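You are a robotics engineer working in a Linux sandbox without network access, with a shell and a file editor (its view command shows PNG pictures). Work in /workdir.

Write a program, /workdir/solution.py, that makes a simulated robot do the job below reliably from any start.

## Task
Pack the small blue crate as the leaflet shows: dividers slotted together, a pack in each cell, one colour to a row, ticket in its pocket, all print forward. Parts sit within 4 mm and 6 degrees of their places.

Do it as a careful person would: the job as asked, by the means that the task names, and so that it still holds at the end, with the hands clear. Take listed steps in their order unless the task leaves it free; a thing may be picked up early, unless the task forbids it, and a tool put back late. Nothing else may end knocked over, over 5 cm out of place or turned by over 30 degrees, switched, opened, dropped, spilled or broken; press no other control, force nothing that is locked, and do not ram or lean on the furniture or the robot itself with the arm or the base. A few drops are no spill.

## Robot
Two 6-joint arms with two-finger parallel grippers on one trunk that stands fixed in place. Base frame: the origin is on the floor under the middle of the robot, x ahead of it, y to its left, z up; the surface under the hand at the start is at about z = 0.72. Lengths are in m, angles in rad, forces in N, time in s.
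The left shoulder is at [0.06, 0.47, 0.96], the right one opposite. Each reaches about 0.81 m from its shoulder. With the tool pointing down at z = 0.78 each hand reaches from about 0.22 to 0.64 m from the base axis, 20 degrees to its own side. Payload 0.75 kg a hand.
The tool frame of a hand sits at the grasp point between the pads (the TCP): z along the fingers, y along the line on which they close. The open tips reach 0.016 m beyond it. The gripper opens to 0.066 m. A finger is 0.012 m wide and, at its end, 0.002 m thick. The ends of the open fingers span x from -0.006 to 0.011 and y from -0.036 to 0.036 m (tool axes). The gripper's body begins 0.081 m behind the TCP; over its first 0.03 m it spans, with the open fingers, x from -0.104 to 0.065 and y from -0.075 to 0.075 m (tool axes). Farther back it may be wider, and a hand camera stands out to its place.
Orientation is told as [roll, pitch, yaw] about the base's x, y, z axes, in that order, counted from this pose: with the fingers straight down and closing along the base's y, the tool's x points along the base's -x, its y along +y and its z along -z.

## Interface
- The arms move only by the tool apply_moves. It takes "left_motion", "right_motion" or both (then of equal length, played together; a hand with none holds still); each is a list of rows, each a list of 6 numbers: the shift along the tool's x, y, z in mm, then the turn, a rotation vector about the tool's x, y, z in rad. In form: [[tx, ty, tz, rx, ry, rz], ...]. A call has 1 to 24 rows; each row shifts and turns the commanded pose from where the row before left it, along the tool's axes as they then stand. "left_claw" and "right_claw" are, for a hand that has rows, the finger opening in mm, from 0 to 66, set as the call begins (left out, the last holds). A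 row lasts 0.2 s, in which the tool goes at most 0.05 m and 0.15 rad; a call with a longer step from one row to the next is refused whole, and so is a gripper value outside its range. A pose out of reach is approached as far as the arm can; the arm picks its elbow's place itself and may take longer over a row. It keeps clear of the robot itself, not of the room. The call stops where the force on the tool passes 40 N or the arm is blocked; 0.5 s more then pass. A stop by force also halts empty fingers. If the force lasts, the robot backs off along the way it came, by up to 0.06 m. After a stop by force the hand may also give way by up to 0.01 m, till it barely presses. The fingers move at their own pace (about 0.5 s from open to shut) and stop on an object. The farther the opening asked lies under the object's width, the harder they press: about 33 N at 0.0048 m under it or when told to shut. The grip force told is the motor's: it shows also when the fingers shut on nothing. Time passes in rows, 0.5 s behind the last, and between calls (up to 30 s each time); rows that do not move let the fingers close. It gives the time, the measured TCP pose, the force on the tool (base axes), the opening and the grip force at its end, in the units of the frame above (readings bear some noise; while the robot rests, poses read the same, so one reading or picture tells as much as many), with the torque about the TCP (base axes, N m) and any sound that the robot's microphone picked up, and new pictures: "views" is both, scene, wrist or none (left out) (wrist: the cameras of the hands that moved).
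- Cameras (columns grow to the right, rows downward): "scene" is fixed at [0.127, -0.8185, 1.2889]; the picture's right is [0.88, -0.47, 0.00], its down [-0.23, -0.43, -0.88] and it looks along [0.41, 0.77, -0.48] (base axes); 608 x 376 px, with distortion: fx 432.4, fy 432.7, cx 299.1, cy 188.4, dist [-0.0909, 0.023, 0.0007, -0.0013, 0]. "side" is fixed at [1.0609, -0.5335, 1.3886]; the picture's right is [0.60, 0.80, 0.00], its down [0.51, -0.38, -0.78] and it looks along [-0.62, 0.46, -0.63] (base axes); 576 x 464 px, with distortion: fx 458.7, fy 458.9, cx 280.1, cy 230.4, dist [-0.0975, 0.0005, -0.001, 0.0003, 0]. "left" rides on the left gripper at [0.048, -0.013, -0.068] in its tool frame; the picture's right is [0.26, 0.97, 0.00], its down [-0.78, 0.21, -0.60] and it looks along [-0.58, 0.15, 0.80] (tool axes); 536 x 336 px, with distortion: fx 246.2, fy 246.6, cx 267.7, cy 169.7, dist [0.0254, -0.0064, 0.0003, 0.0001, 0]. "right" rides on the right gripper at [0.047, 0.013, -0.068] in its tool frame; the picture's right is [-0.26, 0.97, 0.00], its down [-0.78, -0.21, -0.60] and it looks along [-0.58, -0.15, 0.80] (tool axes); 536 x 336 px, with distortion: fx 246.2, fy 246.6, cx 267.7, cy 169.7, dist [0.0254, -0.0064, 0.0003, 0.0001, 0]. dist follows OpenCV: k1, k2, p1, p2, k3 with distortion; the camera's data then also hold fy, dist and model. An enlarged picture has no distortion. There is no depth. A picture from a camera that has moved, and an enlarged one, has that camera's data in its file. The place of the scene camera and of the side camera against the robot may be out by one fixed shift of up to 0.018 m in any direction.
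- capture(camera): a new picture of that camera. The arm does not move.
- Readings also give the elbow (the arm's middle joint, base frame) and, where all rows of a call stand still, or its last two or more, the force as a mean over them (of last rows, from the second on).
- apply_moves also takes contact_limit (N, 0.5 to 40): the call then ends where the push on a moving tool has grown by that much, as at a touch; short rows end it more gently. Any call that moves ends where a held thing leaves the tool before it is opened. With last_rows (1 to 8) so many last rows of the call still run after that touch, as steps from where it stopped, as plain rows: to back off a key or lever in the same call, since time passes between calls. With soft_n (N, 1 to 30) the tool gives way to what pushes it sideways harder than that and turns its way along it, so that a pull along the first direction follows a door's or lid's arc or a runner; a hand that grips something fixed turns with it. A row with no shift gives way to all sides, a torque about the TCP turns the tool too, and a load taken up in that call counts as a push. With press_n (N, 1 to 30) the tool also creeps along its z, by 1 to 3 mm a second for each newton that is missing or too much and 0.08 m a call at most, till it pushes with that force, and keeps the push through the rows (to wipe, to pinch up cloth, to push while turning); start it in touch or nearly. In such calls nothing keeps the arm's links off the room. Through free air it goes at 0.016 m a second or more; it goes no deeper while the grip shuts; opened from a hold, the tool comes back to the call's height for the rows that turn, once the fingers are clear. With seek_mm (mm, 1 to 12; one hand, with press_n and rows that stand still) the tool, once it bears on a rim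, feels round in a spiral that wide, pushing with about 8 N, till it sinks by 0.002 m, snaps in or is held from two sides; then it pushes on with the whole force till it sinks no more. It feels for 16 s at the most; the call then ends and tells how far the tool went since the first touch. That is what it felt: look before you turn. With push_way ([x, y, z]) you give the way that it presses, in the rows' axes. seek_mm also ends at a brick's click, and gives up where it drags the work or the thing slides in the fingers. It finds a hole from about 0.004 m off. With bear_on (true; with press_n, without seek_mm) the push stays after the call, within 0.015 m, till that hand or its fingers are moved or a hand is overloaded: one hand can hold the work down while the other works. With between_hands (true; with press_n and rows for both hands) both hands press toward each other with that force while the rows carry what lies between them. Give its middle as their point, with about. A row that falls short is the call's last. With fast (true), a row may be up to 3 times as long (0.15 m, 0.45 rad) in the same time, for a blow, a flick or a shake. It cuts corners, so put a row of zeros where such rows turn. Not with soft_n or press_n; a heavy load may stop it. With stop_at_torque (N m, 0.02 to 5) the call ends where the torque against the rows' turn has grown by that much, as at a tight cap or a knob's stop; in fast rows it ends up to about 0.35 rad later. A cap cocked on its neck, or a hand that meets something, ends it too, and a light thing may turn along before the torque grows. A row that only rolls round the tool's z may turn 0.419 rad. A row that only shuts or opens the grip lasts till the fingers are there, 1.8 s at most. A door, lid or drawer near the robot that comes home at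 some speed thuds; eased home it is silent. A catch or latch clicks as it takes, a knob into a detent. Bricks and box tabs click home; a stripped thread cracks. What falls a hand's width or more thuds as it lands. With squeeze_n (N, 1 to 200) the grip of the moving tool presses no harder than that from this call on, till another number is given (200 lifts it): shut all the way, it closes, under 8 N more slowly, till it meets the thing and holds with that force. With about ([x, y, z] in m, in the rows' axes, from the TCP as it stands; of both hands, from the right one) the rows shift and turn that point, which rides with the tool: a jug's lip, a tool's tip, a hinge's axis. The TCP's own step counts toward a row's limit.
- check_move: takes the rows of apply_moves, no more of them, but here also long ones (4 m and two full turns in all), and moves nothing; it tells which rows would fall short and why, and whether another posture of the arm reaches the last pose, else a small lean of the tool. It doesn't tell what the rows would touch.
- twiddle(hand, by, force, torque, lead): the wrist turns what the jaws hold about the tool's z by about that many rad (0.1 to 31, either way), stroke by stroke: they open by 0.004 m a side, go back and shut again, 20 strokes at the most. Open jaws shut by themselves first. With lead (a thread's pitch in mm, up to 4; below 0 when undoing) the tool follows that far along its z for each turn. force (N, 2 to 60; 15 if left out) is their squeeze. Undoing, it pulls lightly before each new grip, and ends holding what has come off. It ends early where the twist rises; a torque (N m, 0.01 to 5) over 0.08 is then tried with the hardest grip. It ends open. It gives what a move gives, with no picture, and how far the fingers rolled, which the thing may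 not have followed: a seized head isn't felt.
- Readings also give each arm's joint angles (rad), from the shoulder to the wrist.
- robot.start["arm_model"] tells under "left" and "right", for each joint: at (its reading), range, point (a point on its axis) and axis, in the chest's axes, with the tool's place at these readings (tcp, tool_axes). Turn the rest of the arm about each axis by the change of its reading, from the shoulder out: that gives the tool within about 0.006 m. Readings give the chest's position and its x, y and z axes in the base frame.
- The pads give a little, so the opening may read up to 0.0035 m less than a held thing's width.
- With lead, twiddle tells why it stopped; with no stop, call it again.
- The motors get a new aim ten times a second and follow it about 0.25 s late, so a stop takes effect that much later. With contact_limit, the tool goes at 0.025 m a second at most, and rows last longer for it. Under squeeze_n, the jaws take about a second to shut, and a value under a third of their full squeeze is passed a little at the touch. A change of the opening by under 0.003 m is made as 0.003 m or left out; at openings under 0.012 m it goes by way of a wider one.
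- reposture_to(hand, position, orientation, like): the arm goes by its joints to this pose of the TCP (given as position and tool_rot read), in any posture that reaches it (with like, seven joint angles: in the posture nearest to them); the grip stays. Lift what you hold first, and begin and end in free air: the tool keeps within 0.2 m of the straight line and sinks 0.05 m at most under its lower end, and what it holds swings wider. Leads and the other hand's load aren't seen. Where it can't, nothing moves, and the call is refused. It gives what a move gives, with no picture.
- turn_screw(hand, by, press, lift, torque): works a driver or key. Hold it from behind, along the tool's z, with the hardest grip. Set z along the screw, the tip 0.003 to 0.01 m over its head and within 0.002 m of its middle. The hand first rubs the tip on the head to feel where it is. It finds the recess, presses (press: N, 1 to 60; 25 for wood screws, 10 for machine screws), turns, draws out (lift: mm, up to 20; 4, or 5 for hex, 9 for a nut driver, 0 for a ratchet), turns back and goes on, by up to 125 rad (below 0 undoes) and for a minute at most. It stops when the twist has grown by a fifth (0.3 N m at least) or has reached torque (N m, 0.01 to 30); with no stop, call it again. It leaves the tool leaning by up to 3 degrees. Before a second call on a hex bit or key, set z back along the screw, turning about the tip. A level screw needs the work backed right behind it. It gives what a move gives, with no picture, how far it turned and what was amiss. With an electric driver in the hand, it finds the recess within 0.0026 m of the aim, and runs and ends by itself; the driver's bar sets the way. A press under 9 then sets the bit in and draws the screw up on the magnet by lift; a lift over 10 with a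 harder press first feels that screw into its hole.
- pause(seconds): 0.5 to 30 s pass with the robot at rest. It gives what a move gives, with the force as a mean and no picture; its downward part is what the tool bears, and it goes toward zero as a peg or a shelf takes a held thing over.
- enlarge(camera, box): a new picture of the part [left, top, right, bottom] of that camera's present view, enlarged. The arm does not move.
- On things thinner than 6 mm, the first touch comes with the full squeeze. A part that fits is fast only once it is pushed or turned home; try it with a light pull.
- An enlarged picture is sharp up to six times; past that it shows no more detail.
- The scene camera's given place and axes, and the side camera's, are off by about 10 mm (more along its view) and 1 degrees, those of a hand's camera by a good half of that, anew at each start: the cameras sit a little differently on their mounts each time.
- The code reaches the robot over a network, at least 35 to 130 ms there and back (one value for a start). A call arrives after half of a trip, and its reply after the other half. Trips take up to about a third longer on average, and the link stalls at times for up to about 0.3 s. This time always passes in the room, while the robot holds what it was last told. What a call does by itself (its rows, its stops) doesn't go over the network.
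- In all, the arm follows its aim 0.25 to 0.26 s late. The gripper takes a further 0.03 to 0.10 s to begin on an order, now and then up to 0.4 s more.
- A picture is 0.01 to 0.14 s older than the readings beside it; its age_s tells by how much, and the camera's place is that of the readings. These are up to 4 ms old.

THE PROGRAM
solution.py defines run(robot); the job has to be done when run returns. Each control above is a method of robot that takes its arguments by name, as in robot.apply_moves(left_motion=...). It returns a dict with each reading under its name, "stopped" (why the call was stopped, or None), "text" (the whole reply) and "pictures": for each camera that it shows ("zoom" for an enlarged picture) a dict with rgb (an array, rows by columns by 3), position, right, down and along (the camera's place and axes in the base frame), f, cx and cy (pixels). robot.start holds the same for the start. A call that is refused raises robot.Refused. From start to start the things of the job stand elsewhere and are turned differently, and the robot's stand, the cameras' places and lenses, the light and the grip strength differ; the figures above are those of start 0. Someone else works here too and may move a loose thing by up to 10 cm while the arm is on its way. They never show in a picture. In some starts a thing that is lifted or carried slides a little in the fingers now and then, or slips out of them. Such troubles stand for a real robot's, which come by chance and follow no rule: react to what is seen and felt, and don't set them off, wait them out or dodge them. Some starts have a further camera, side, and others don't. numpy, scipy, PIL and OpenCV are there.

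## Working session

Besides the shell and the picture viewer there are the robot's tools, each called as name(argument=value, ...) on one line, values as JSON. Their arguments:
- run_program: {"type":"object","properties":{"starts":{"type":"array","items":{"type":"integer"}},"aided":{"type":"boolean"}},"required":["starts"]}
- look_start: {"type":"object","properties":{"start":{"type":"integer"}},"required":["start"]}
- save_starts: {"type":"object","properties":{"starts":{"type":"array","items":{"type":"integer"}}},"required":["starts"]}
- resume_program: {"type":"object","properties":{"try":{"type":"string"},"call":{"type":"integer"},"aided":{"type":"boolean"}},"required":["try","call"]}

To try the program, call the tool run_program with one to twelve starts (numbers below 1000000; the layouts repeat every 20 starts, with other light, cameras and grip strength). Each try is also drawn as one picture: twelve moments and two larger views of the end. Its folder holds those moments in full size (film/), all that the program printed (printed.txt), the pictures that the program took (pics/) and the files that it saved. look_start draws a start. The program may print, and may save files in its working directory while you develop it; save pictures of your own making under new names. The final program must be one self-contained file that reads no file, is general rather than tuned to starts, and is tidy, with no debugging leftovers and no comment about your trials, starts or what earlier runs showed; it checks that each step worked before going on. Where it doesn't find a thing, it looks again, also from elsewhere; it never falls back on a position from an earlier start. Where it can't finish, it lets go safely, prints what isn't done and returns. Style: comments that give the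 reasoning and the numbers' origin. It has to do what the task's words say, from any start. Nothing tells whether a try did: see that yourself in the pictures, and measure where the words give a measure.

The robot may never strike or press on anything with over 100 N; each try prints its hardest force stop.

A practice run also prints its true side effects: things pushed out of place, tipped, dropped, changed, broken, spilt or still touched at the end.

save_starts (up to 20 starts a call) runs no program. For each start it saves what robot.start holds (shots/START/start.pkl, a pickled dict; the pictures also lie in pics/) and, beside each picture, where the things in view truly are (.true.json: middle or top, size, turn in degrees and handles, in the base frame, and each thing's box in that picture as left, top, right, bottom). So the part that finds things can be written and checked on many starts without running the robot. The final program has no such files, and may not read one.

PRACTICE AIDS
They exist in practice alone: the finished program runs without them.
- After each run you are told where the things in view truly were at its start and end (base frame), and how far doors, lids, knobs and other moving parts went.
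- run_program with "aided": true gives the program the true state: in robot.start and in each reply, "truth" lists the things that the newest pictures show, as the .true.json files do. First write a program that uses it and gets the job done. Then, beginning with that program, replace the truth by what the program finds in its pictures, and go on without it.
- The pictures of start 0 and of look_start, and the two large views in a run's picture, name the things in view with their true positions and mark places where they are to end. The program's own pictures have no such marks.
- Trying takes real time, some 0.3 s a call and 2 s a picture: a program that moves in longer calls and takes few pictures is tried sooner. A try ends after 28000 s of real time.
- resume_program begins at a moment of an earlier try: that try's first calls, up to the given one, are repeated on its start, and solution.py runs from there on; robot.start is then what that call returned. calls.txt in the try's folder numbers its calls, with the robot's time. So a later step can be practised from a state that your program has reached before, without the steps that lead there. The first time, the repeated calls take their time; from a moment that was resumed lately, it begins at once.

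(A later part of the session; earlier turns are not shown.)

```bash
cd /workdir; cat src/30_vision.py
```

```text
# ---------------------------------------------------------------------------
# Vision: things are unions of boxes, found and measured by their edges
# ---------------------------------------------------------------------------

def box(x, y, z, radius=0):
    """A box between these bounds (mm), its edges rounded by the radius."""
    return [min(x), min(y), min(z), max(x), max(y), max(z), radius]


class Shape:
    """A union of boxes, with points spaced along its edges and a test for its colour."""

    def __init__(self, boxes, is_own=None, spacing=5, fewest=1):
        self.boxes, self.is_own = np.array(boxes, float) * MM, is_own
        rows, axes = [], np.eye(3)
        for bounds in self.boxes:
            middle, half = (bounds[3:6] + bounds[:3]) / 2, (bounds[3:6] - bounds[:3]) / 2 - bounds[6]
            for axis, one, two in itertools.product(range(3), (-1, 1), (-1, 1)):
                along, first, second = axes[axis], one * axes[axis - 2], two * axes[axis - 1]
                count = max(fewest, round(2 * half[axis] / (spacing * MM)))
                rows += [np.r_[middle + half * (first + second + along * ((2 * k + 1) / count - 1)),
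                               along, first, second, bounds[6]] for k in range(count)]
        rows = np.array(rows)
        corners = rows[:, :3] + rows[:, 12:] * (rows[:, 6:9] + rows[:, 9:12])
        # Where another box adjoins, there is no edge.
        buried = [self.contains(corners + 0.35 * MM * (one * rows[:, 6:9] + two * rows[:, 9:12]))
                  for one, two in ((1, -1), (-1, 1), (1, 1))]
        self.edges = rows[~np.any(buried, 0)]

    def contains(self, points, margin=0):
        points = points[..., None, :]
        return ((points > self.boxes[:, :3] - margin) & (points < self.boxes[:, 3:6] + margin)).all(-1).any(-1)

    def first_hit(self, eye, points):
        """Where the rays from the eye through the points first meet the shape; 1 is at the point itself."""
        rays = points - eye
        per_metre = (1 / np.where(abs(rays) < 1e-9, 1e-9, rays)).astype(np.float32)
        inset = 0.3 * self.boxes[:, 6:] + 0.05 * MM
        low = (self.boxes[:, :3] + inset - eye).astype(np.float32)
        high = (self.boxes[:, 3:6] - inset - eye).astype(np.float32)
        enter = np.zeros((len(points), len(low)), np.float32)
        leave = np.full_like(enter, np.inf)
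        for axis in range(3):
            one, two = per_metre[:, axis, None] * low[:, axis], per_metre[:, axis, None] * high[:, axis]
            enter, leave = np.maximum(enter, np.minimum(one, two)), np.minimum(leave, np.maximum(one, two))
        return np.where(enter < leave, enter, np.inf).min(1)


def touches(points, solids, margin):
    """Which of the points lie within a margin of any of these (shape, pose)."""
    touching = np.zeros(points.shape[:-1], bool)
    for shape, pose in solids:
        local = apply(inverse(pose), points)
        near = (abs(local) < abs(shape.boxes[:, :6]).reshape(-1, 3).max(0) + margin).all(-1)
        touching[near] |= shape.contains(local[near], margin)
    return touching


class View:
    """A picture and the pose of its camera in the base frame."""

    def __init__(self, camera, picture, pose):
        self.camera, self.picture, self.pose = camera, picture, pose
        self.screens = []       # the (shape, pose) of what stood in the way just then
        self.rgb = np.asarray(picture["rgb"], np.float32)
        self.size = np.array(self.rgb.shape[1::-1])
        self.focal = np.array([picture["f"], picture.get("fy", picture["f"])])
        self.centre = np.array([picture["cx"], picture["cy"]]) - 0.5     # told from the first pixel's corner
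        self.distortion = np.array(picture.get("dist", np.zeros(5)), float)

    def repainted(self, rgb):
        return View(self.camera, dict(self.picture, rgb=rgb), self.pose)

    def project(self, points):
        local = apply(inverse(self.pose), points)
        x, y = np.moveaxis(np.clip(local[..., :2] / np.maximum(local[..., 2:], MM), -1.6, 1.6), -1, 0)
        k1, k2, p1, p2, k3 = self.distortion
        r = x * x + y * y
        gain = 1 + r * (k1 + r * (k2 + r * k3))
        return self.centre + self.focal * np.stack([x * gain + 2 * p1 * x * y + p2 * (r + 2 * x * x),
                                                    y * gain + p1 * (r + 2 * y * y) + 2 * p2 * x * y], -1)

    def shows(self, points):
        pixels = self.project(points)
        return (self.depth(points) > 0.02) & ((pixels > 3) & (pixels < self.size - 4)).all(-1)

    def sees(self, points, solids):
        """Whether the points are in the picture and hidden by none of these (shape, pose)."""
        clear = [shape.first_hit(apply(inverse(pose), self.pose[:3, 3]), apply(inverse(pose), points)) > 1
                 for shape, pose in solids]
        return np.all([self.shows(points), *clear], 0)

    def depth(self, points):
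        return (points - self.pose[:3, 3]) @ self.pose[:3, 2]

    def on_level(self, pixels, height):
        """Where the rays through these pixels come down to that height."""
        flat = cv2.undistortPoints(((pixels - self.centre) / self.focal)[:, None], np.eye(3), self.distortion)[:, 0]
        rays = np.c_[flat, np.ones(len(flat))] @ self.pose[:3, :3].T
        return self.pose[:2, 3] + rays[:, :2] * (height - self.pose[2, 3]) / np.minimum(rays[:, 2:], -0.01)

    def colours(self, pixels):
        pixels = np.asarray(pixels, np.float32)
        if not pixels.size:
            return np.zeros(pixels.shape[:-1] + (3,), np.float32)
        grid = pixels.reshape(len(pixels), -1, 2)
        return cv2.remap(self.rgb, grid, None, cv2.INTER_CUBIC, borderMode=cv2.BORDER_REPLICATE).reshape(
            pixels.shape[:-1] + (3,))

    def outlines(self):
        """All edges of the picture, once for each side: pixel, outward normal, colours inside and outside."""
        smooth = cv2.GaussianBlur(self.rgb, (0, 0), 0.7)
        dx, dy = (cv2.Scharr(smooth, -1, *order, scale=1 / 32) for order in ((1, 0), (0, 1)))
        strength = np.sqrt((dx * dx + dy * dy).sum(2))
        angle = np.arctan2(cv2.GaussianBlur((2 * dx * dy).sum(2), (0, 0), 1.3),
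                           cv2.GaussianBlur((dx * dx - dy * dy).sum(2), (0, 0), 1.3)) / 2
        normals = np.dstack([np.cos(angle), np.sin(angle)])
        pixels = np.dstack(np.meshgrid(*map(np.arange, self.size))).astype(np.float32)
        before, after = (cv2.remap(strength, pixels + side * normals, None, cv2.INTER_LINEAR) for side in (-1, 1))
        crest = (strength > 0.6 * LEAST_CONTRAST) & (strength >= before) & (strength > after)
        one, two = (cv2.remap(smooth, pixels + side * normals, None, cv2.INTER_LINEAR)[crest] for side in (-1.5, 1.5))
        shift = ((after - before) / (2 * (2 * strength - before - after) + 1e-6))[crest, None]
        pixels, normals = pixels[crest] + shift * normals[crest], normals[crest]
        return np.r_[pixels, pixels], np.r_[normals, -normals], np.r_[one, two], np.r_[two, one]


LEAST_CONTRAST = 6      # grey levels a pixel; the cameras' grain stays under this

Edges = collections.namedtuple("Edges", "points slopes offsets width floor view")
Fit = collections.namedtuple("Fit", "pose share least_share count covariance edges matched")


def is_robot(colours):
    """The arms and fingers are a dark grey."""
    brightest = colours.max(-1)
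    return (brightest < 80) & (brightest - colours.min(-1) < 8 + 0.2 * brightest)


def visible_edges(view, shape, pose, others, outline_only):
    """The shape's edge points that this camera should see, with their direction and outward normal."""
    eye = apply(inverse(pose), view.pose[:3, 3])
    rows = shape.edges[view.shows(apply(pose, shape.edges[:, :3]))]
    middles, along, first, second, radius = np.split(rows, [3, 6, 9, 12], 1)
    sight = eye - middles
    one, two = (sight * first).sum(1), (sight * second).sum(1)
    outline = (one > 0) != (two > 0)
    # The light comes from above, so a top face stands out from the side face below it.
    crease = ((first + second)[:, 2] > 0.5) & (np.minimum(one, two) > 0.15 * np.hypot(one, two))
    normals = unit(np.cross(sight, along))
    normals *= np.sign(np.where(outline, (normals * (first + second)).sum(1), -normals[:, 2]))[:, None]
    bulge = np.where(outline[:, None], normals, unit(first + second))
    keep = outline | (crease & (not outline_only))
    points, along, normals, bulge, radius, outline = (
        part[keep] for part in (middles + bulge * radius, along, normals, bulge, radius, outline))

    depth = view.depth(apply(pose, points))
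    aside = normals * 2 * depth[:, None] / view.focal[0]
    behind = shape.first_hit(eye, points + aside + 0.3 * radius * normals)
    keep = shape.first_hit(eye, points + bulge * (0.3 * radius + 0.1 * MM)) > 1 - 0.3 * MM / depth
    keep &= np.isinf(behind) if outline_only else (behind > 1 + MM / depth) | ~outline
    keep &= np.isfinite(shape.first_hit(eye, points - 0.7 * aside))      # a narrower face is lost in the blur
    for other, other_pose in [*others, *view.screens]:
        into = inverse(other_pose) @ pose
        for side in (-1, 1):
            keep &= other.first_hit(apply(into, eye), apply(into, points + side * aside)) > 1
    return points[keep], along[keep], normals[keep], outline[keep], np.isinf(behind[keep])


def find_edges(view, shape, pose, reach, others=(), outline_only=False):
    """For each visible edge point, the offsets (pixels) of the three nearest edges in the picture that could be it."""
    points, along, normals, outline, free = visible_edges(view, shape, pose, others, outline_only)
    pixels = view.project(apply(pose, points))
    tangents = unit(view.project(apply(pose, points + 0.1 * MM * along)) - pixels)
    across = tangents[:, ::-1] * [1, -1]
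    scale = ((view.project(apply(pose, points + 0.1 * MM * normals)) - pixels) * across).sum(1) / (0.1 * MM)
    across, scale = across * np.sign(scale)[:, None], abs(scale)
    width = np.clip(reach * scale, 2, 40)
    span = np.ceil(width.max(initial=2)) + 2
    steps = np.arange(-span, span + 0.1, 0.5)
    line = pixels[:, None] + steps[:, None] * across[:, None]
    left, middle, right = (view.colours(line + shift * tangents[:, None]) for shift in (-1.2, 0, 1.2))
    profile = (left + middle + right) / 3
    change = np.linalg.norm(profile[:, 2:] - profile[:, :-2], axis=2)
    before, here, after = change[:, 2:-4], change[:, 3:-3], change[:, 4:-2]
    inside, outside = profile[:, :-8], profile[:, 8:]
    good = (here >= before) & (here > after) & (here > LEAST_CONTRAST) & (abs(steps[4:-4]) <= width[:, None])
    good &= np.linalg.norm(right - left, axis=2)[:, 4:-4] < 0.9 * here + 4       # it runs the way it should
    good &= shape.is_own(inside, outside, outline[:, None], free[:, None]) & ~is_robot(outside)
    good &= here > 0.3 * (here * good).max(1, keepdims=True, initial=0)
    offsets = np.where(good, steps[4:-4] + 0.25 * (after - before) / np.maximum(2 * here - before - after, 1e-6), 1e3)
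    offsets = np.take_along_axis(offsets, np.argsort(abs(offsets), 1)[:, :3], 1)
    keep = ~is_robot(profile[:, len(steps) // 2 + np.array([-4, 4])]).any(1)
    slopes = np.c_[normals, np.cross(points, normals)] * scale[:, None]
    floor = np.hypot(0.5, 0.2 * MM * scale)         # the pictures' and the models' own inexactness
    return Edges(points[keep], slopes[keep], offsets[keep], width[keep], floor[keep], np.full(keep.sum(), view))


def nearest_miss(shifts, offsets):
    misses = shifts[..., None] - offsets
    return np.take_along_axis(misses, abs(misses).argmin(-1)[..., None], -1)[..., 0]


def fit(views, shape, pose, spread, reaches, others=(), outline_only=False):
    """Move the shape from this pose until its edges lie on those of the pictures.

    The columns of spread are the changes of pose that are to be expected (one standard deviation each, in the
    shape's axes); reaches tell how far from each edge to search (mm), round by round.
    """
    freedoms = spread.shape[1]
    moved, information = np.zeros(freedoms), np.eye(freedoms)
    for number, reach in enumerate(reaches):
        found = [find_edges(view, shape, pose, reach * MM, others, outline_only) for view in views]
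        edges = Edges(*map(np.concatenate, zip(*found)))
        slopes, step, narrowing = edges.slopes @ spread, np.zeros(freedoms), (2, 3, 4, 6, 8)
        if number == 0 and len(slopes):
            # Neighbouring edges look alike, so begin with the best of many guesses, not with the nearest edges.
            random = np.random.default_rng(0)
            guesses = random.normal(size=(2000, freedoms)) * np.linspace(0, 1.5, 2000)[:, None]
            some = random.permutation(len(slopes))[:250]
            misses = nearest_miss(guesses @ slopes[some].T, edges.offsets[some]) / (edges.width[some] / 4)
            step, narrowing = guesses[(2 / (1 + misses ** 2)).sum(1).argmax()], (4, 4, 5, 6, 8)
        for part in narrowing:
            scatter = np.maximum(edges.width / part, edges.floor)
            misses = nearest_miss(slopes @ step, edges.offsets)
            # Neighbouring points err together, so four of them count as one.
            weights = 0.25 / (scatter * (1 + (misses / scatter) ** 2)) ** 2
            information = np.eye(freedoms) + slopes.T @ (slopes * weights[:, None])
            step = step - np.linalg.solve(information, moved + step + slopes.T @ (weights * misses))
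        moved, pose = moved + step, pose @ twist(spread @ step)
    matched = abs(nearest_miss(slopes @ step, edges.offsets)) < 2 * edges.floor
    covariance = spread @ np.linalg.inv(information) @ spread.T
    # A view that shows next to nothing of what the others show is blocked, and doesn't count.
    shares = {view: matched[edges.view == view].mean() for view in set(edges.view)}
    counted = np.array([shares[view] >= 0.25 * max(shares.values()) for view in edges.view], bool)
    matched &= counted
    # A card that is out along its length still matches on its long edges; only the share in that direction drops.
    holds = slopes * (counted / edges.floor)[:, None] / 4
    least = eigvalsh(np.eye(freedoms) + holds[matched].T @ holds[matched], np.eye(freedoms) + holds.T @ holds)[0]
    return Fit(pose, matched.sum() / max(counted.sum(), 1), least, matched.sum(), covariance, edges, matched)


def spread_about(pivot, shifts, turns):
    """A spread of shifts (mm) along and turns (degrees) about the axes of a pivot, given in the shape's frame."""
    axes = pivot[:3, :3]
    columns = np.block([[axes, np.cross(pivot[:3, 3], axes.T).T], [np.zeros((3, 3)), axes]])
    return columns * np.r_[np.broadcast_to(shifts, 3) * MM, np.broadcast_to(turns, 3) * DEG]


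def spread_of(covariance):
    values, vectors = np.linalg.eigh(covariance)
    return vectors * np.sqrt(np.maximum(values, 0))


def search_upright(views, is_own, lines, middle, radius, cell, count):
    """The likeliest places (x, y, yaw up to a half turn) of an upright thing within a radius of the middle.

    lines are its level edges: (height, direction of the outward normal in quarter turns, distance from the
    thing's middle, length). Every edge of the pictures votes for the places at which it would be one of these.
    """
    votes = {}
    for number, view in enumerate(views):
        pixels, normals, inside, outside = view.outlines
        own = is_own(inside, outside, True, True) | is_own(inside, outside, False, False)
        own &= ~is_robot(inside) & ~is_robot(outside)
        for height in {line[0] for line in lines} if own.any() else ():
            places = view.on_level(pixels[own], height)
            tangents = unit(view.on_level(pixels[own] + normals[own, ::-1] * [-1, 1], height) - places)
            near = np.linalg.norm(places - middle, axis=1) < radius
            votes[number, height] = (places[near] - middle) @ [1, 1j], (tangents[near] @ [1, 1j]) * 1j
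    size = 2 * int(radius / cell) + 3
    best, best_yaw = np.zeros((size, size), np.float32), np.zeros((size, size))
    for yaw in np.arange(0, np.pi, 2 * cell / max(line[3] for line in lines)):
        score, turn = np.zeros((size, size), np.float32), np.exp(1j * yaw)
        for (_, level), (places, normals) in votes.items():
            for height, quarter, distance, length in lines:
                if height == level:
                    facing = (normals / (turn * 1j ** quarter)).real > np.cos(10 * DEG)
                    spots = (places[facing] / turn - distance * 1j ** quarter) / cell
                    marks = np.zeros_like(score)
                    marks[np.rint(spots.imag).astype(int).clip(-(size // 2), size // 2) + size // 2,
                          np.rint(spots.real).astype(int).clip(-(size // 2), size // 2) + size // 2] = 1
                    score += cv2.blur(marks, (round(length / cell) | 1, 1)[::1 if quarter % 2 else -1]) * length
        back = cv2.getRotationMatrix2D((size // 2, size // 2), -yaw / DEG, 1)
        score = cv2.warpAffine(cv2.GaussianBlur(score, (0, 0), 0.8), back, (size, size))
        best, best_yaw = np.maximum(best, score), np.where(score > best, yaw, best_yaw)
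    found = []
    while len(found) < count and best.max() > 0:
        peak = np.array(cv2.minMaxLoc(best)[3])
        yaw = best_yaw[peak[1], peak[0]]
        found.append((*(middle + (peak - size // 2) * cell), yaw))
        # The same edges also vote for places farther along them.
        along = 0.4 * max(line[3] for line in lines) / cell * np.array([np.cos(yaw), np.sin(yaw)])
        cv2.line(best, (peak - along).astype(int), (peak + along).astype(int), 0, int(0.03 / cell))
    return found
```

```bash
cd /workdir; cat src/40_things.py src/50_eyes.py
```

```text
# ---------------------------------------------------------------------------
# The things of the job; sizes in mm, measured on enlarged pictures of them
# ---------------------------------------------------------------------------

TABLE = 0.72
BOTH = (-1, 1)


def colour_test(hues, saturations):
    """A test whether the hue (degrees) and the saturation of colours lie between these bounds."""
    def test(colours):
        red, green, blue = np.moveaxis(colours, -1, 0)
        hue = np.arctan2(np.sqrt(3) * (green - blue), 2 * red - green - blue) / DEG
        saturation = 1 - colours.min(-1) / np.maximum(colours.max(-1), 1)
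        return (hue >= hues[0]) & (hue <= hues[1]) & (saturation >= saturations[0]) & (saturation <= saturations[1])
    return test


def is_blue(colours):
    return colours[..., 2] - colours[..., 0] > 0.2 * (colours[..., 2] + colours[..., 0]) + 6


def edge_test(is_own, stands_out):
    """A test whether colours could lie inside and outside an edge of a thing.

    An edge is an outline or else a crease; it is free where no part of the thing lies behind it. A thing stands
    out if little round it has its colour.
    """
    def test(inside, outside, outline, free):
        beyond = is_own(outside)
        return is_own(inside) & np.where(
            outline, ~(beyond & free & stands_out), beyond & (inside.sum(-1) > 1.15 * outside.sum(-1)))
    return test


def crate_boxes():
    """The crate's origin is under its middle, x along it, and the pocket (its front) faces -y."""
    boxes = [box((-138, 138), (-76.5, 76.5), (0, 6)), box((-42.4, 42.4), (-80, -85), (26, 82)),
             box((-40, 40), (-93.4, -90.4), (30, 62), 1)]
    for side in BOTH:
        long_wall, short_wall = (side * 76.5, side * 80), (side * 138, side * 141.5)
        for band in ((0, 18), (41, 47), (70, 82)):
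            boxes += [box((-141.5, 141.5), long_wall, band), box(short_wall, (-76.5, 76.5), band)]
        boxes += [box((k * 13.9 - 2.75, k * 13.9 + 2.75), long_wall, (18, 70)) for k in range(-10, 11)]
        boxes += [box(short_wall, (k * 15.5 - 2.75, k * 15.5 + 2.75), (18, 70)) for k in range(-5, 6)]
        boxes += [box((-146, 146), (side * 76.5, side * 84.5), (79.5, 88), 0.9),
                  box((side * 138, side * 146), (-84.5, 84.5), (79.5, 88), 0.9),
                  box((side * 36.5, side * 40), (-84.5, -93.4), (30, 71), 1)]
        for groove, rib in itertools.product(BOTH, BOTH):
            boxes += [box((groove * 46 + rib * 2.3, groove * 46 + rib * 5.3), (side * 76.5, side * 71.5), (5, 66), 1),
                      box((side * 138, side * 133), (groove * 25.5 + rib * 2.3, groove * 25.5 + rib * 5.3), (5, 66), 1)]
    return boxes


CRATE = Shape(crate_boxes(), edge_test(is_blue, True))
CRATE_HULL = Shape([box((-146, 146), (-84.5, 84.5), (79.5, 88), 0.9), box((-141.5, 141.5), (-80, 80), (0, 81))],
                   CRATE.is_own)
CRATE_WALLS = Shape([box((-146, 146), (side * 76.5, side * 84.5), (0, 88)) for side in BOTH]
                    + [box((side * 138, side * 146), (-84.5, 84.5), (0, 88)) for side in BOTH]
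                    + [box((-40, 40), (-93.4, -84.5), (30, 71))])
CRATE_LINES = [(TABLE + height * MM, quarter, halves[quarter % 2] * MM, 2 * halves[1 - quarter % 2] * MM)
               for height, halves in ((88, (146, 84.5)), (0, (141.5, 80))) for quarter in range(4)]


def slotted(half, slot, whole, split):
    """The boxes of a divider: one level is whole, the other is split by two slots."""
    tabs = (-half, -slot - 2), (2 - slot, slot - 2), (slot + 2, half)
    return [box((-half, half), (-1.5, 1.5), whole)] + [box(tab, (-1.5, 1.5), split) for tab in tabs]


class Kind:
    """A kind of part. Its origin is under its middle, x along it, and its print faces -y.

    shape is what the cameras measure, pinched is that in the fingers, and solid is all of it. bite is how far below
    its top it is held. On its way in it stops at stages: the height of its foot, and how far aside that may be.
    """

    is_pack = False

    def __init__(self, name, boxes, is_own, bite, homes, stages):
        self.name, self.bite, self.stages = name, bite * MM, stages
        self.shape = self.pinched = self.solid = Shape(boxes, is_own, 3, 3)
        self.half, self.half_thickness, self.height = self.shape.boxes[:, 3:6].max(0)
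        self.foot = np.array([[side * self.half, 0, 0] for side in BOTH])
        self.homes = [upright(x * MM, y * MM, z * MM, yaw * DEG) for x, y, z, yaw in homes]


class PackKind(Kind):
    """The clear bag shows no steady edges, so a pack is measured by its header card, which the fingers flatten."""

    is_pack = True

    def __init__(self, name, is_own, row):
        header, flattened = (box((-43.3, 43.3), (-half, half), (109, 136), half / 2) for half in (3, 1.8))
        super().__init__(name, [header], edge_test(is_own, False), 18, [(x, row, 6, 0) for x in (0, -92, 92)],
                         [(94, 2), (58, 5), (7.5, 2)])
        self.pinched = Shape([flattened], self.shape.is_own, 3, 3)
        self.solid = Shape([header, box((-38, 38), (-21, 21), (0, 70)), box((-39, 39), (-12, 12), (70, 92))])


CARDBOARD = edge_test(colour_test((15, 44), (0.2, 1)), False)
LONG = Kind("long divider", slotted(137, 46, (0, 35), (35, 70)), CARDBOARD, 22, [(0, y, 6, 0) for y in (-25.5, 25.5)],
            [(95, 1.4), (72, 1.8), (52, 5), (4, 5)])
SHORT = Kind("short divider", slotted(75.5, 25.5, (35, 70), (0, 35)), CARDBOARD, 18, [(x, 0, 6, 90) for x in (-46, 46)],
             [(94, 1.4), (58, 5), (4, 5)])
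GREEN = PackKind("green pack", colour_test((75, 170), (0.12, 1)), 51)
YELLOW = PackKind("yellow pack", colour_test((36, 64), (0.2, 1)), 0)
RED = PackKind("red pack", colour_test((-20, 22), (0.25, 1)), -51)
TICKET = Kind("ticket", [box((-34, 34), (-1, 1), (0, 72))], edge_test(colour_test((-180, 180), (0, 0.33)), True), 14,
              [(0, -88, 40, 0)], [(94, 1.4), (53, 2.5), (42, 2)])
KINDS = [LONG, SHORT, GREEN, YELLOW, RED, TICKET]       # in the leaflet's order

# A hand with its fingers a little open, in the tool's axes: the fingers in three steps, rail, camera, drive, wrist.
HAND = Shape([box((-3, 10), (-9, 9), (-8, 16)), box((-10, 15), (-19, 19), (-36, -8)),
              box((-22, 24), (-30, 30), (-78, -36)), box((-20, 24), (-76, 76), (-100, -78)),
              box((46, 68), (-26, 26), (-100, -68)), box((-114, -20), (-23, 23), (-125, -96)),
              box((-35, 46), (-35, 35), (-230, -100))], spacing=12)

# ---------------------------------------------------------------------------
# Cameras and calibration
# ---------------------------------------------------------------------------

Shot = collections.namedtuple("Shot", "view arm angles")

# What a hand may give up to get a view, least first: side and height (rad), share of the distance, its own yaw.
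VIEW_CHOICES = sorted(itertools.product(np.arange(-8, 9) * 0.2, np.arange(-2, 4) * 0.12, (-0.3, -0.15, 0, 0.15),
                                        (-0.8, -0.4, 0, 0.4, 0.8)),
                      key=lambda choice: np.linalg.norm(np.multiply(choice, [1, 2, 2.5, 0.6])))


def is_aloft(arm, pose):
    """Whether the arm can hold this pose clear of its own shoulder and well above all that stands on the table."""
    wrist = apply(pose, [0, 0, -arm.hand])
    return (pose[2, 3] > 0.95 and wrist[0] > 0.1 and np.linalg.norm((wrist - arm.shoulder)[:2]) > 0.22
            and arm.room(pose) > 0.14)


def fit_camera(view, crate, doubt, reaches, others=()):
    """The crate as a camera sees it that may be off by so many mm, and by a quarter as many degrees."""
    return fit([view], CRATE, crate, spread_about(inverse(crate) @ view.pose, doubt, doubt / 4), reaches, others)


def spot_crate(view, middle, radius):
    """The crate in a single picture whose camera pose is only roughly known, or None."""
    # The windows all look alike, so they are painted over until the outline is found.
    blue = is_blue(view.rgb).astype(np.uint8)
    outlines = cv2.findContours(blue, cv2.RETR_EXTERNAL, cv2.CHAIN_APPROX_SIMPLE)[0]
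    solid = cv2.erode(cv2.drawContours(blue, outlines, -1, 1, cv2.FILLED), np.ones((3, 3)))
    plain = view.repainted(np.where(solid[..., None], (40, 90, 170), view.rgb))
    found = []
    for x, y, yaw in search_upright([plain], CRATE.is_own, CRATE_LINES, middle, radius, 8 * MM, 3):
        rough = fit([plain], CRATE_HULL, upright(x, y, TABLE, yaw), spread_about(np.eye(4), 15, 4),
                    (40, 25, 14, 8), outline_only=True)
        found.append(fit([view], CRATE, rough.pose, spread_about(np.eye(4), 4, 1), (5, 3, 2)))
        if found[-1].share > 0.55:
            break
    return max((one for one in found if one.share > 0.3 and one.count > 200), key=lambda one: one.share, default=None)


class Eyes:
    """The cameras, and where they truly are."""

    def __init__(self, link, arms):
        self.link, self.arms = link, arms
        self.pictures = link.robot.start["pictures"]
        self.fixed = {name: told_pose(picture) for name, picture in self.pictures.items() if name not in arms}

    def pose(self, camera):
        return self.arms[camera].camera() if camera in self.arms else self.fixed[camera]

    def look(self, camera, points=None):
        """A new picture; where points are given, enlarged as far as shows them all."""
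        whole = View(camera, self.pictures[camera], self.pose(camera))
        if points is not None:
            pixels = np.clip(whole.project(points), 0, whole.size)
            size = whole.size * max(1 / 6, *(np.ptp(pixels, axis=0) + 12) / whole.size)
            if size[0] < 0.8 * whole.size[0]:
                corner = np.clip((pixels.min(0) + pixels.max(0) - size) / 2, 0, whole.size - size)
                reply = self.link.call("enlarge", camera=camera, box=[*map(round, np.r_[corner, corner + size])])
                return View(camera, reply["pictures"]["zoom"], whole.pose)
        picture = self.link.call("capture", camera=camera)["pictures"][camera]
        return View(camera, picture, self.pose(camera))

    def aim(self, arm, target, heading, distance, elevation):
        """Bring a hand's camera as near as it can get to that place about the target."""
        for swing, rise, nearer, spin in VIEW_CHOICES:
            up, around = elevation + rise, heading + swing
            eye = target + distance * (1 - nearer) * np.array(
                [np.cos(up) * np.cos(around), np.cos(up) * np.sin(around), np.sin(up)])
            pose = arm.looking(eye, target, around + np.pi + spin)
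            if is_aloft(arm, pose):
                return arm.travel(pose)
        raise Trouble(f"the {arm.side} hand can't get a view")

    def park(self, arm):
        arm.travel(frame([0.32, 0.55 * arm.outward, 1.06]) @ DOWN)

    def first_sight(self):
        """The crate's rough pose: from the pictures at hand, else from above the table."""
        middle = np.array([0.42, 0.0])
        for camera, picture in self.pictures.items():
            found = spot_crate(View(camera, picture, self.pose(camera)), middle, 0.5)
            if found:
                return found.pose
        for arm, other in itertools.permutations(self.arms.values()):
            self.park(other)
            for y in arm.outward * np.array([0.05, 0.25]):
                arm.travel(arm.looking(np.array([0.28, y + 0.1 * arm.outward, 1.15]), np.array([0.42, y, TABLE]), 0))
                found = spot_crate(self.look(arm.side), middle, 0.5)
                if found:
                    return found.pose
        raise Trouble("the crate was not found")

    def calibration_poses(self, arm, crate, random, count=11):
        """Poses high over the table that show the crate, with joint angles as unlike each other as can be."""
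        target, poses = apply(crate, [0, 0, 0.06]), []
        for _ in range(4000):
            eye = np.array([random.uniform(0.18, target[0] + 0.03), arm.outward * random.uniform(-0.12, 0.42),
                            random.uniform(1.0, 1.16)])
            pose = arm.looking(eye, target + random.normal(0, 0.02, 3), random.uniform(-np.pi, np.pi))
            if (-pose[2, 2] > np.cos(42 * DEG) and 0.27 < np.linalg.norm(eye - target) < 0.5
                    and apply(pose, [0, 0, -arm.hand])[0] < target[0] + 0.03 and is_aloft(arm, pose)):
                poses.append(pose)
        if len(poses) < count:
            raise Trouble(f"the {arm.side} hand can't get a view of the crate")
        angles = arm.backward(np.array(poses))
        scaled, chosen = angles / angles.std(0), [angles[:, 5].argmin(), angles[:, 5].argmax()]
        while len(chosen) < count:
            chosen.append(np.linalg.norm(scaled[:, None] - scaled[chosen], axis=2).min(1).argmax())
        return [poses[k] for k in sorted(chosen, key=lambda k: angles[k, 5])]

    def calibrate(self, crate, random):
        """Find each arm's errors from its camera's views of the crate; gives the crate's pose and the views."""
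        shots = []
        for arm, other in itertools.permutations(self.arms.values()):
            self.park(other)
            for pose in self.calibration_poses(arm, crate, random):
                arm.travel(pose)
                shots.append(Shot(self.look(arm.side), arm, arm.angles()))
        # Alone, a view can be out by a window's width. Together they place each camera well enough to rule that out.
        crate, _ = self.adjust(crate, shots, [spot_crate(shot.view, crate[:2, 3], 0.3) for shot in shots], 1)
        for doubt, reaches in ((0.3, (6, 4, 2)), (0.1, (4, 2)), (0, (3, 2))):
            # Only the pocket tells the crate's front from its back.
            ways = [(pose, [fit_camera(shot.view, pose, 0.7 + 4 * doubt, reaches) for shot in shots])
                    for pose in (crate, crate @ HALF_TURN)]
            crate, found = max(ways, key=lambda way: sum(one.share for one in way[1]))
            crate, agreeing = self.adjust(crate, shots, found, doubt)
        if min(agreeing.count(arm) for arm in self.arms.values()) < 9:
            raise Trouble("the views of the crate don't agree")
        return crate, [shot.view for shot in shots]

    def place_fixed(self, crate, others):
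        """Find the fixed cameras' true poses by the crate; one that doesn't show it well is left out."""
        for camera in list(self.fixed):
            view = self.look(camera, apply(crate, CORNERS * [0.19, 0.13, 0.07] + [0, 0, 0.04]))
            rough = spot_crate(view, crate[:2, 3], 0.3)
            guesses = [fit_camera(view, crate, 8, (30, 15, 8, 4), others), *[rough] * bool(rough)]
            found = max((fit_camera(view, facing_like(guess.pose, crate), 4, (4, 3, 2), others) for guess in guesses),
                        key=lambda one: one.share)
            say(camera, found.share, found.count, _sh(inverse(crate) @ found.pose))
            self.fixed[camera] = crate @ inverse(found.pose) @ view.pose
            if found.share < 0.45:
                del self.fixed[camera]

    def adjust(self, crate, shots, found, doubt):
        """Set the arms' errors so that all views agree on the crate. Gives its pose and the arms of those that do."""
        sightings = []
        for shot, one in zip(shots, found):
            if one and one.count > 150:
                # The readings' own steps come to about 0.4 mm and 0.1 degrees at the hand.
                loose = np.c_[spread_about(inverse(one.pose) @ shot.view.pose, 0.4, 0.1),
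                              spread_about(np.eye(4), 4 * doubt, 2 * doubt)]
                weight = np.linalg.inv(np.linalg.cholesky(one.covariance + loose @ loose.T))
                sightings.append((shot, inverse(shot.view.pose) @ facing_like(one.pose, crate), weight))

        def unpack(values):
            errors = dict(zip(self.arms.values(), values[3:].reshape(2, 4, 6) * ARM_DOUBT))
            return upright(values[0], values[1], TABLE, values[2]), errors

        def misses(values):
            pose, errors = unpack(values)
            return np.reshape([weight @ untwist(inverse(shot.arm.camera_at(shot.angles, errors[shot.arm]) @ seen) @ pose)
                               for shot, seen, weight in sightings], (-1, 6))

        def tempered(values):
            rows = misses(values)
            squares = (rows ** 2).sum(1, keepdims=True) / 9 + 1e-9
            return np.r_[(rows * np.sqrt(np.log1p(squares) / squares)).ravel(), values[3:], values[:3] - first[:3]]

        first = np.r_[crate[:2, 3], yaw_of(crate), np.ravel([arm.errors / ARM_DOUBT for arm in self.arms.values()])]
        best = least_squares(tempered, first, ftol=1e-3).x
        crate, errors = unpack(best)
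        for shot in shots:
            shot.arm.errors = errors[shot.arm]
            shot.view.pose = shot.arm.camera_at(shot.angles, shot.arm.errors)
        return crate, [shot.arm for (shot, *_), miss in zip(sightings, misses(best)) if np.linalg.norm(miss) < 4]
```

```bash
cd /workdir; cat src/60_bench.py src/70_plan.py
```

```text
# ---------------------------------------------------------------------------
# What stands where
# ---------------------------------------------------------------------------

STANDING = TABLE + 0.006        # about where a loose part's foot is: on the table, the tray or in the stand
FOG = Shape([box((-3000, 3000), (-3000, 3000), (-500, 0))], spacing=6000)       # hides all that lies below it
STAND = Shape([box((-72, 72), (-24, 24), (-20, 20))])       # the part of the stand that is round one card
MAP_CELL = 0.006
MAP_X, MAP_Y = np.arange(0.1, 0.8, MAP_CELL), np.arange(-0.6, 0.6, MAP_CELL)


class Part:
    """A part and its pose; home is its place in the crate's frame, once it has been put there."""

    def __init__(self, kind, pose):
        self.kind, self.pose, self.home = kind, pose, None


def fit_sheet(views, shape, pose, spread, reaches, others):
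    """Only its short ends tell where a sheet is along its length, so other places are tried until they match too."""
    def merit(one):
        return one.matched @ (0.05 + unit(one.edges.slopes[:, :3])[:, 0] ** 2) + (one is found[0])

    found = [fit(views, shape, pose, spread, reaches, others)]
    for shift in (7, -7, 14, -14, 21, -21):
        if found[0].share > 0.3 and max(found, key=merit).least_share < 0.28:
            found.append(fit(views, shape, found[0].pose @ frame([shift * MM, 0, 0]), spread, (7, 4, 2), others))
    return max(found, key=merit)


def fit_standing(views, kind, pose, others, doubt):
    """Measure a standing part, known to so many mm, by its top 30 mm; lower down, what holds it may hide it."""
    top = frame([0, 0, kind.height])
    pose = upright(*(pose @ top)[:3, 3], yaw_of(pose)) @ inverse(top)
    return fit_sheet(views, kind.shape, pose, spread_about(top, [doubt, doubt, min(doubt, 3)], [0.3, 0.7, doubt / 2]),
                     (2.5 * doubt, doubt + 1, 2), [*others, (FOG, raised(pose @ top, -0.03))])


def print_evidence(views, part, others):
    """Above 0 where the pictures show print on the part's -y face or none on the other, below 0 for the reverse.

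    One clear view square on to a face counts 1.
    """
    kind, evidence = part.kind, 0
    grid = np.array([[x, 0, z] for z in kind.height - np.linspace(0.008, 0.022, 8)
                     for x in np.linspace(-0.7, 0.7, 30) * kind.half])
    for view in views:
        facing = unit(apply(inverse(part.pose), view.pose[:3, 3]) - grid.mean(0))[1]
        points = apply(part.pose, grid + [0, np.sign(facing) * kind.half_thickness, 0])
        colours = view.colours(view.project(points))
        if abs(facing) > 0.25 and view.sees(points, others).all() and is_robot(colours).mean() < 0.15:
            # Print varies the brightness along a line by a tenth or more, grain by a fiftieth.
            lines = colours.sum(1).reshape(8, -1)
            roughness = (lines / cv2.blur(lines, (9, 1))).std()
            evidence -= np.clip(roughness / 0.02 - 2, -1, 1) * facing * abs(facing)
    return evidence


def find_parts(views, kind, count, middle, others):
    """Up to so many parts of a kind that stand round the middle, clear of the other things."""
    lines = [(STANDING + kind.height, quarter, kind.half_thickness, 2 * kind.half) for quarter in (1, 3)]
    crest = np.array([[x, 0, kind.height - 0.01] for x in np.linspace(-0.8, 0.8, 9) * kind.half])
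    found, parts = [], []
    for x, y, yaw in search_upright(views, kind.shape.is_own, lines, middle, 0.65, 3 * MM, count + 14):
        guess = upright(x, y, STANDING, yaw)
        near = [view for view in views if np.linalg.norm(view.pose[:2, 3] - [x, y]) < 0.42]
        sure = [(kind.solid, one.pose) for one in found if one.share > 0.7 and one.count > 100]
        if near and len(sure) < count and not touches(apply(guess, crest), others + sure, 0.006).any():
            found.append(fit_standing(near, kind, guess, others, 5))
    for one in sorted(found, key=lambda one: -one.share ** 2 * one.count):
        taken = others + [(kind.solid, part.pose) for part in parts]
        if one.share > 0.5 and one.count > 70 and not touches(apply(one.pose, crest), taken, 0.006).any():
            parts.append(Part(kind, one.pose))
    return parts[:count]


class Bench:
    """The crate, the parts and the bare table, as last seen."""

    def __init__(self, eyes):
        self.eyes, self.random = eyes, np.random.default_rng(0)
        self.parts, self.stands = [], []
        self.crate = self.bare = None

    def solids(self, *without):
        return [(CRATE_WALLS, self.crate)] + self.part_solids(*without)

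    def part_solids(self, *without):
        return [(part.kind.solid, part.pose) for part in self.parts if part not in without]

    def loose(self, kind):
        return [part for part in self.parts if part.kind is kind and part.home is None]

    def vacant(self, kind):
        return [home for home in kind.homes if not any(part.home is home for part in self.parts)]

    def holds(self, pose):
        return (abs(apply(inverse(self.crate), pose[:3, 3])[:2]) < [0.146, 0.095]).all()

    def set_crate(self, pose):
        """Note a new pose of the crate; what is in it goes along."""
        level = upright(*pose[:2, 3], TABLE, yaw_of(pose))
        for part in self.parts:
            if part.home is not None:
                part.pose = level @ inverse(self.crate) @ part.pose
        self.crate = level

    def track_crate(self, views):
        """Follow the crate by these views; tells whether it was still within a few millimetres of its place."""
        def measure(pose):
            return fit(views, CRATE, pose, spread_about(np.eye(4), [3, 3, 0], [0, 0, 1]), (7, 3), self.part_solids())

        found = measure(self.crate)
        if found.share > 0.4:
            self.set_crate(found.pose)
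            return True
        say('CRATE LOST', found.share, found.count)
        views = [self.eyes.look(camera) for camera in (*self.eyes.fixed, *self.eyes.arms)]
        sightings = [spot_crate(view, self.crate[:2, 3], 0.35) for view in views]
        poses = [facing_like(upright(*one.pose[:2, 3], TABLE, yaw_of(one.pose)), self.crate) for one in sightings if one]
        found = max(map(measure, [self.crate, *poses]), key=lambda one: one.share)
        say('   found', found.share, _sh(inverse(self.crate) @ found.pose))
        if found.share < 0.3:
            raise Missing("the crate is not where it was")
        self.set_crate(found.pose)
        return False

    def survey(self, earlier=()):
        """Find the loose parts and the bare table, with each hand looking over its side of the crate."""
        views = []
        for again in range(3):
            for arm, other in itertools.permutations(self.eyes.arms.values()):
                self.eyes.park(other)
                for aside, heading in ((0.2, 180), (0.32, 140), (0.38, 90), (0.26, 70)):
                    target = np.r_[self.crate[:2, 3] + [-0.03, aside * arm.outward], TABLE + 0.1]
                    target[:2] += again * self.random.uniform(-0.06, 0.06, 2)
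                    self.eyes.aim(arm, target, (heading + 20 * again) * DEG * arm.outward, 0.38, 58 * DEG)
                    views.append(self.eyes.look(arm.side))
            self.parts = [part for part in self.parts if part.home is not None]
            for kind in KINDS:
                if self.vacant(kind):
                    self.parts += find_parts(views, kind, len(self.vacant(kind)), self.crate[:2, 3], self.solids())
            if all(len(self.loose(kind)) == len(self.vacant(kind)) for kind in KINDS):
                break
        for kind in (GREEN, YELLOW, RED, TICKET):
            for part in self.loose(kind):
                self.find_print(part, views)
        self.map_table([*earlier, *views])

    def find_print(self, part, views):
        """Turn the part's pose so that its print faces -y; look at it closely where the views leave that open."""
        arm, other = sorted(self.eyes.arms.values(), key=lambda arm: np.linalg.norm(arm.shoulder - part.pose[:3, 3]))
        side = np.sign(apply(inverse(part.pose), arm.shoulder)[1])
        top = apply(part.pose, [0, 0, part.kind.height])
        for elevation in (45, 35, 55):
            if abs(print_evidence(views, part, self.solids(part))) < 0.25:
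                self.eyes.park(other)
                self.eyes.aim(arm, top, yaw_of(part.pose) + side * np.pi / 2, 0.3, elevation * DEG)
                views.append(self.eyes.look(arm.side, top + 0.05 * CORNERS))
        if print_evidence(views, part, self.solids(part)) < 0:
            part.pose = part.pose @ HALF_TURN

    def map_table(self, views):
        """The table is bare where most views that reach it show its yellow cloth or its wood."""
        points = np.array([[x, y, TABLE] for x in MAP_X for y in MAP_Y])
        colours = np.array([view.colours(view.project(points)) for view in views])
        seen = ~is_robot(colours) & [view.sees(points, self.solids()) for view in views]
        bare = (seen & colour_test((28, 68), (0.3, 1))(colours)).sum(0) > 0.6 * seen.sum(0)
        bare |= touches(points, [(CRATE_HULL, self.crate)], 0.012)
        # Specks and scraps of tape, up to 25 square centimetres, are no obstacle.
        _, labels, stats, _ = cv2.connectedComponentsWithStats((~bare).astype(np.uint8).reshape(len(MAP_X), -1))
        bare |= stats[labels.ravel(), cv2.CC_STAT_AREA] * MAP_CELL ** 2 < 0.0025
        # The cards' stand is as brown as the wood, so it is known only by the cards that were seen in it.
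        self.stands += [(STAND, part.pose) for kind in (LONG, SHORT, TICKET) for part in self.loose(kind)]
        self.bare = (bare & ~touches(points, self.stands, 0)).reshape(len(MAP_X), -1)

    def is_bare(self, points):
        cells = np.rint((points[..., :2] - [MAP_X[0], MAP_Y[0]]) / MAP_CELL).astype(int) + 1
        return np.pad(self.bare, 1)[tuple(np.moveaxis(np.clip(cells, 0, np.add(self.bare.shape, 1)), -1, 0))]


# ---------------------------------------------------------------------------
# Planning: the shoulders are far apart, so what a hand reaches decides the way
# ---------------------------------------------------------------------------

Leg = collections.namedtuple("Leg", "arm grip goal")        # grip: the tool's pose in the part's frame
Route = collections.namedtuple("Route", "cost part home legs")

HOVER = TABLE + 0.098       # a part's foot at this height clears the crate's rim by 10 mm,
CARRY = TABLE + 0.165       # and at this one the packs by 23 mm
PINCH = 0.01                # the pads bear about this far beyond the TCP

HAND_POINTS = HAND.edges[HAND.edges[:, 2] > -0.126, :3]


def pinch_at(place, tilt, shift=0):
    """The tool pinching an upright sheet at a place, leaning and shifted along the sheet toward its own x."""
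    return place @ DOWN @ frame([shift, 0, 0], [0, -tilt * DEG, 0]) @ frame([0, 0, -PINCH])


# The crate is slid by its rim, pinched between the grooves and beside the pocket.
RIM_GRIPS = np.array([pinch_at(upright(x, y, 0.072, yaw + flip), tilt)
                      for flip in (0, np.pi) for tilt in range(-36, 37, 18) for side in BOTH
                      for x, y, yaw in ((side * 0.142, 0, np.pi / 2), (0, 0.0805, 0),
                                        (-0.075, side * 0.0805, 0), (0.075, side * 0.0805, 0))])


@functools.cache
def grips_of(kind):
    """The ways to hold a part by its top, and their costs.

    Upright, central and deep is surest. Leaning and shifting gain reach, and a shallow bite leaves room to lean.
    """
    ways = [(flip, tilt, shift, bite) for flip in (0, np.pi) for tilt in range(-48, 49, 12)
            for shift in {0, 0.022 * np.sign(tilt)} for bite in {kind.bite, kind.bite if kind.is_pack else 0.01}]
    return (np.array([pinch_at(upright(0, 0, kind.height - bite, flip), tilt, shift) for flip, tilt, shift, bite in ways]),
            np.array([(tilt / 28) ** 2 + 0.6 * bool(shift) + (bite < kind.bite) for _, tilt, shift, bite in ways]))


def tool_costs(arm, tools, reserve, solids=()):
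    """The cost of tool poses: it rises near a joint's end, and is infinite within the reserve or in a collision."""
    room = arm.room(tools)
    usable = room > reserve
    if solids:
        usable[usable] = ~touches(apply_each(tools[usable], HAND_POINTS), solids, 2 * MM).any(1)
    return np.where(usable, (np.maximum(0.4 - room, 0) / 0.18) ** 2, np.inf)


def grip_costs(arm, kind, poses, reserve, solids=()):
    """For each of these poses of a part, the cost of lifting it off or setting it down there with each grip."""
    grips, costs = grips_of(kind)
    hovering = poses.copy()
    hovering[..., 2, 3] = HOVER
    return costs + np.maximum(tool_costs(arm, poses[..., None, :, :] @ grips, reserve, solids),
                              tool_costs(arm, hovering[..., None, :, :] @ grips, reserve))


def aloft(arm, pose, grip):
    """The tool's pose that carries a part high over this place, leaning toward the shoulder as far as reach needs."""
    foot = frame([*pose[:2, 3], CARRY])
    axis = unit(np.cross([0, 0, 1], arm.shoulder - foot[:3, 3]))
    tools = np.array([foot @ frame(turn=axis * lean * DEG) @ frame(turn=pose[:3, :3]) @ grip for lean in range(15)])
    return tools[np.minimum(arm.room(tools), 0.12).argmax()]


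class Planner:
    """Chooses the next part, the hands and grips that take it home, and a place for the crate that allows it."""

    def __init__(self, bench, arms):
        self.bench, self.arms = bench, list(arms.values())

    def spots(self):
        """Poses of a pack on the table that both hands reach, and each hand's grip costs there."""
        poses = np.array([upright(x, y, TABLE, yaw * DEG) for x in MAP_X[::2] for y in MAP_Y[::2]
                          if max(np.linalg.norm(arm.shoulder[:2] - [x, y]) for arm in self.arms) < 0.75
                          for yaw in range(0, 360, 20)])
        costs = {arm: grip_costs(arm, RED, poses, 0.14) for arm in self.arms}
        shared = np.all([np.isfinite(cost).any(1) for cost in costs.values()], 0)
        return poses[shared], {arm: cost[shared] for arm, cost in costs.items()}

    def routes(self, part, home, reserve):
        """The ways to take a part home: in one hand or, for a pack, by standing it on the table for a new grip."""
        bench, kind = self.bench, part.kind
        grips, solids, goal = grips_of(kind)[0], bench.solids(part), bench.crate @ home
        first = {arm: grip_costs(arm, kind, part.pose, reserve, solids) for arm in self.arms}
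        for arm, end in itertools.product(self.arms, [goal, goal @ HALF_TURN] if kind in (LONG, SHORT) else [goal]):
            costs = first[arm] + grip_costs(arm, kind, end, reserve, solids)
            yield Route(costs.min(), part, home, [Leg(arm, grips[costs.argmin()], end)])
        if not kind.is_pack:
            return
        last = {arm: grip_costs(arm, kind, goal, reserve, solids) for arm in self.arms}
        spots, there = self.spots
        footprints = apply_each(spots, np.array([[x, y, 0.02] for x in np.linspace(-0.048, 0.048, 5)
                                                 for y in (-0.03, 0, 0.03)]))
        things = [(CRATE_HULL, bench.crate)] + solids
        free = np.flatnonzero(bench.is_bare(footprints).all(1))
        free = free[~touches(footprints[free], things, 0.003).any(1)]
        crowding = 4 * touches(footprints[free], things, 0.015).mean(1)
        for giver, taker in itertools.product(self.arms, repeat=2) if len(free) else ():
            # Collisions take long to check, so only the spots that are best for reach get that far.
            rough = crowding + (first[giver] + there[giver][free]).min(1) + (there[taker][free] + last[taker]).min(1)
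            some = np.argsort(rough)[:30]
            if np.isfinite(rough.min()):
                poses = spots[free[some]]
                down = first[giver] + grip_costs(giver, kind, poses, 0.14, solids)
                up = grip_costs(taker, kind, poses, 0.14, solids) + last[taker]
                costs = 5 + crowding[some] + down.min(1) + up.min(1)
                best = costs.argmin()
                yield Route(costs[best], part, home, [Leg(giver, grips[down[best].argmin()], poses[best]),
                                                      Leg(taker, grips[up[best].argmin()], goal)])

    def next_route(self, kind, reserve):
        """The cheapest way to fill the kind's vacant place that is hardest to reach, or None."""
        home = max(self.bench.vacant(kind), key=lambda home: min(
            np.linalg.norm((self.bench.crate @ home)[:3, 3] - arm.shoulder) for arm in self.arms))
        routes = [route for part in self.bench.loose(kind) for route in self.routes(part, home, reserve)]
        return min((route for route in routes if np.isfinite(route.cost)), key=lambda route: route.cost, default=None)

    def works_out(self, crate, kinds, reserve):
        """Whether all loose parts of these kinds could be taken home with the crate in this pose."""
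        bench = self.bench
        try:
            self.bench = copy.copy(bench)
            self.bench.parts = [copy.copy(part) for part in bench.parts]
            self.bench.set_crate(crate)
            for kind in kinds:
                while self.bench.loose(kind):
                    route = self.next_route(kind, reserve)
                    if route is None:
                        return False
                    route.part.pose, route.part.home = crate @ route.home, route.home
            return True
        finally:
            self.bench = bench

    def crate_paths(self):
        """The slides that keep the crate on bare table, shortest first, each as three poses on the way."""
        start = self.bench.crate
        steps = np.array(list(itertools.product(np.arange(-12, 6) * 0.012, np.arange(-10, 11) * 0.012,
                                                np.arange(-6, 7) * 8 * DEG)))
        steps = steps[np.argsort(np.linalg.norm(steps * [1, 1, 0.15], axis=1))[1:]]
        paths = np.array([[upright(*start[:2, 3] + share * step[:2], TABLE, yaw_of(start) + share * step[2])
                           for share in (0.33, 0.67, 1)] for step in steps])
        rim = CRATE_HULL.edges[CRATE_HULL.edges[:, 2] > 0.085, :3]
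        outlines = apply_each(paths, rim[::3] * [1.03, 1.08, 0.5])
        loose = [(part.kind.solid, part.pose) for part in self.bench.parts if part.home is None]
        return paths[(self.bench.is_bare(outlines) & ~touches(outlines, loose, 0.005)).all((1, 2))]

    def crate_shift(self, kinds):
        """The shortest slide of the crate after which the parts of these kinds can be taken home, or None."""
        bench, paths = self.bench, self.crate_paths()
        for kind in kinds:
            # A card can't be stood down for the other hand, so its place has to be in reach of the one that gets it.
            arms = [arm for arm in self.arms if kind.is_pack or any(
                np.isfinite(grip_costs(arm, kind, part.pose, 0.1)).any() for part in bench.loose(kind))]
            for home in bench.vacant(kind) if arms else ():
                costs = [grip_costs(arm, kind, paths[:, -1] @ home, 0.17) for arm in arms]
                paths = paths[np.isfinite(costs).any((0, 2))]
        for path in paths[np.unique(np.geomspace(1, len(paths), 40).astype(int)) - 1] if len(paths) else ():
            # A pull whose line passes near the crate's middle twists the pinch least.
            pull = unit(apply(inverse(bench.crate), path[-1, :3, 3]))
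            twisting = 20 * abs(np.cross(RIM_GRIPS[:, :3, 3], pull)[:, 2]) + 6 * (1 + RIM_GRIPS[:, 2, 2])
            tools = np.array([raised(bench.crate, 0.06), *path, raised(path[-1], 0.06)])[:, None] @ RIM_GRIPS
            costs = {arm: twisting + tool_costs(arm, tools, 0.1).max(0)
                     + tool_costs(arm, bench.crate @ RIM_GRIPS, 0.1, bench.part_solids()) for arm in self.arms}
            arm = min(costs, key=lambda arm: costs[arm].min())
            if np.isfinite(costs[arm].min()) and self.works_out(path[-1], kinds, 0.17):
                return Leg(arm, RIM_GRIPS[costs[arm].argmin()], path[-1])
        return None
```

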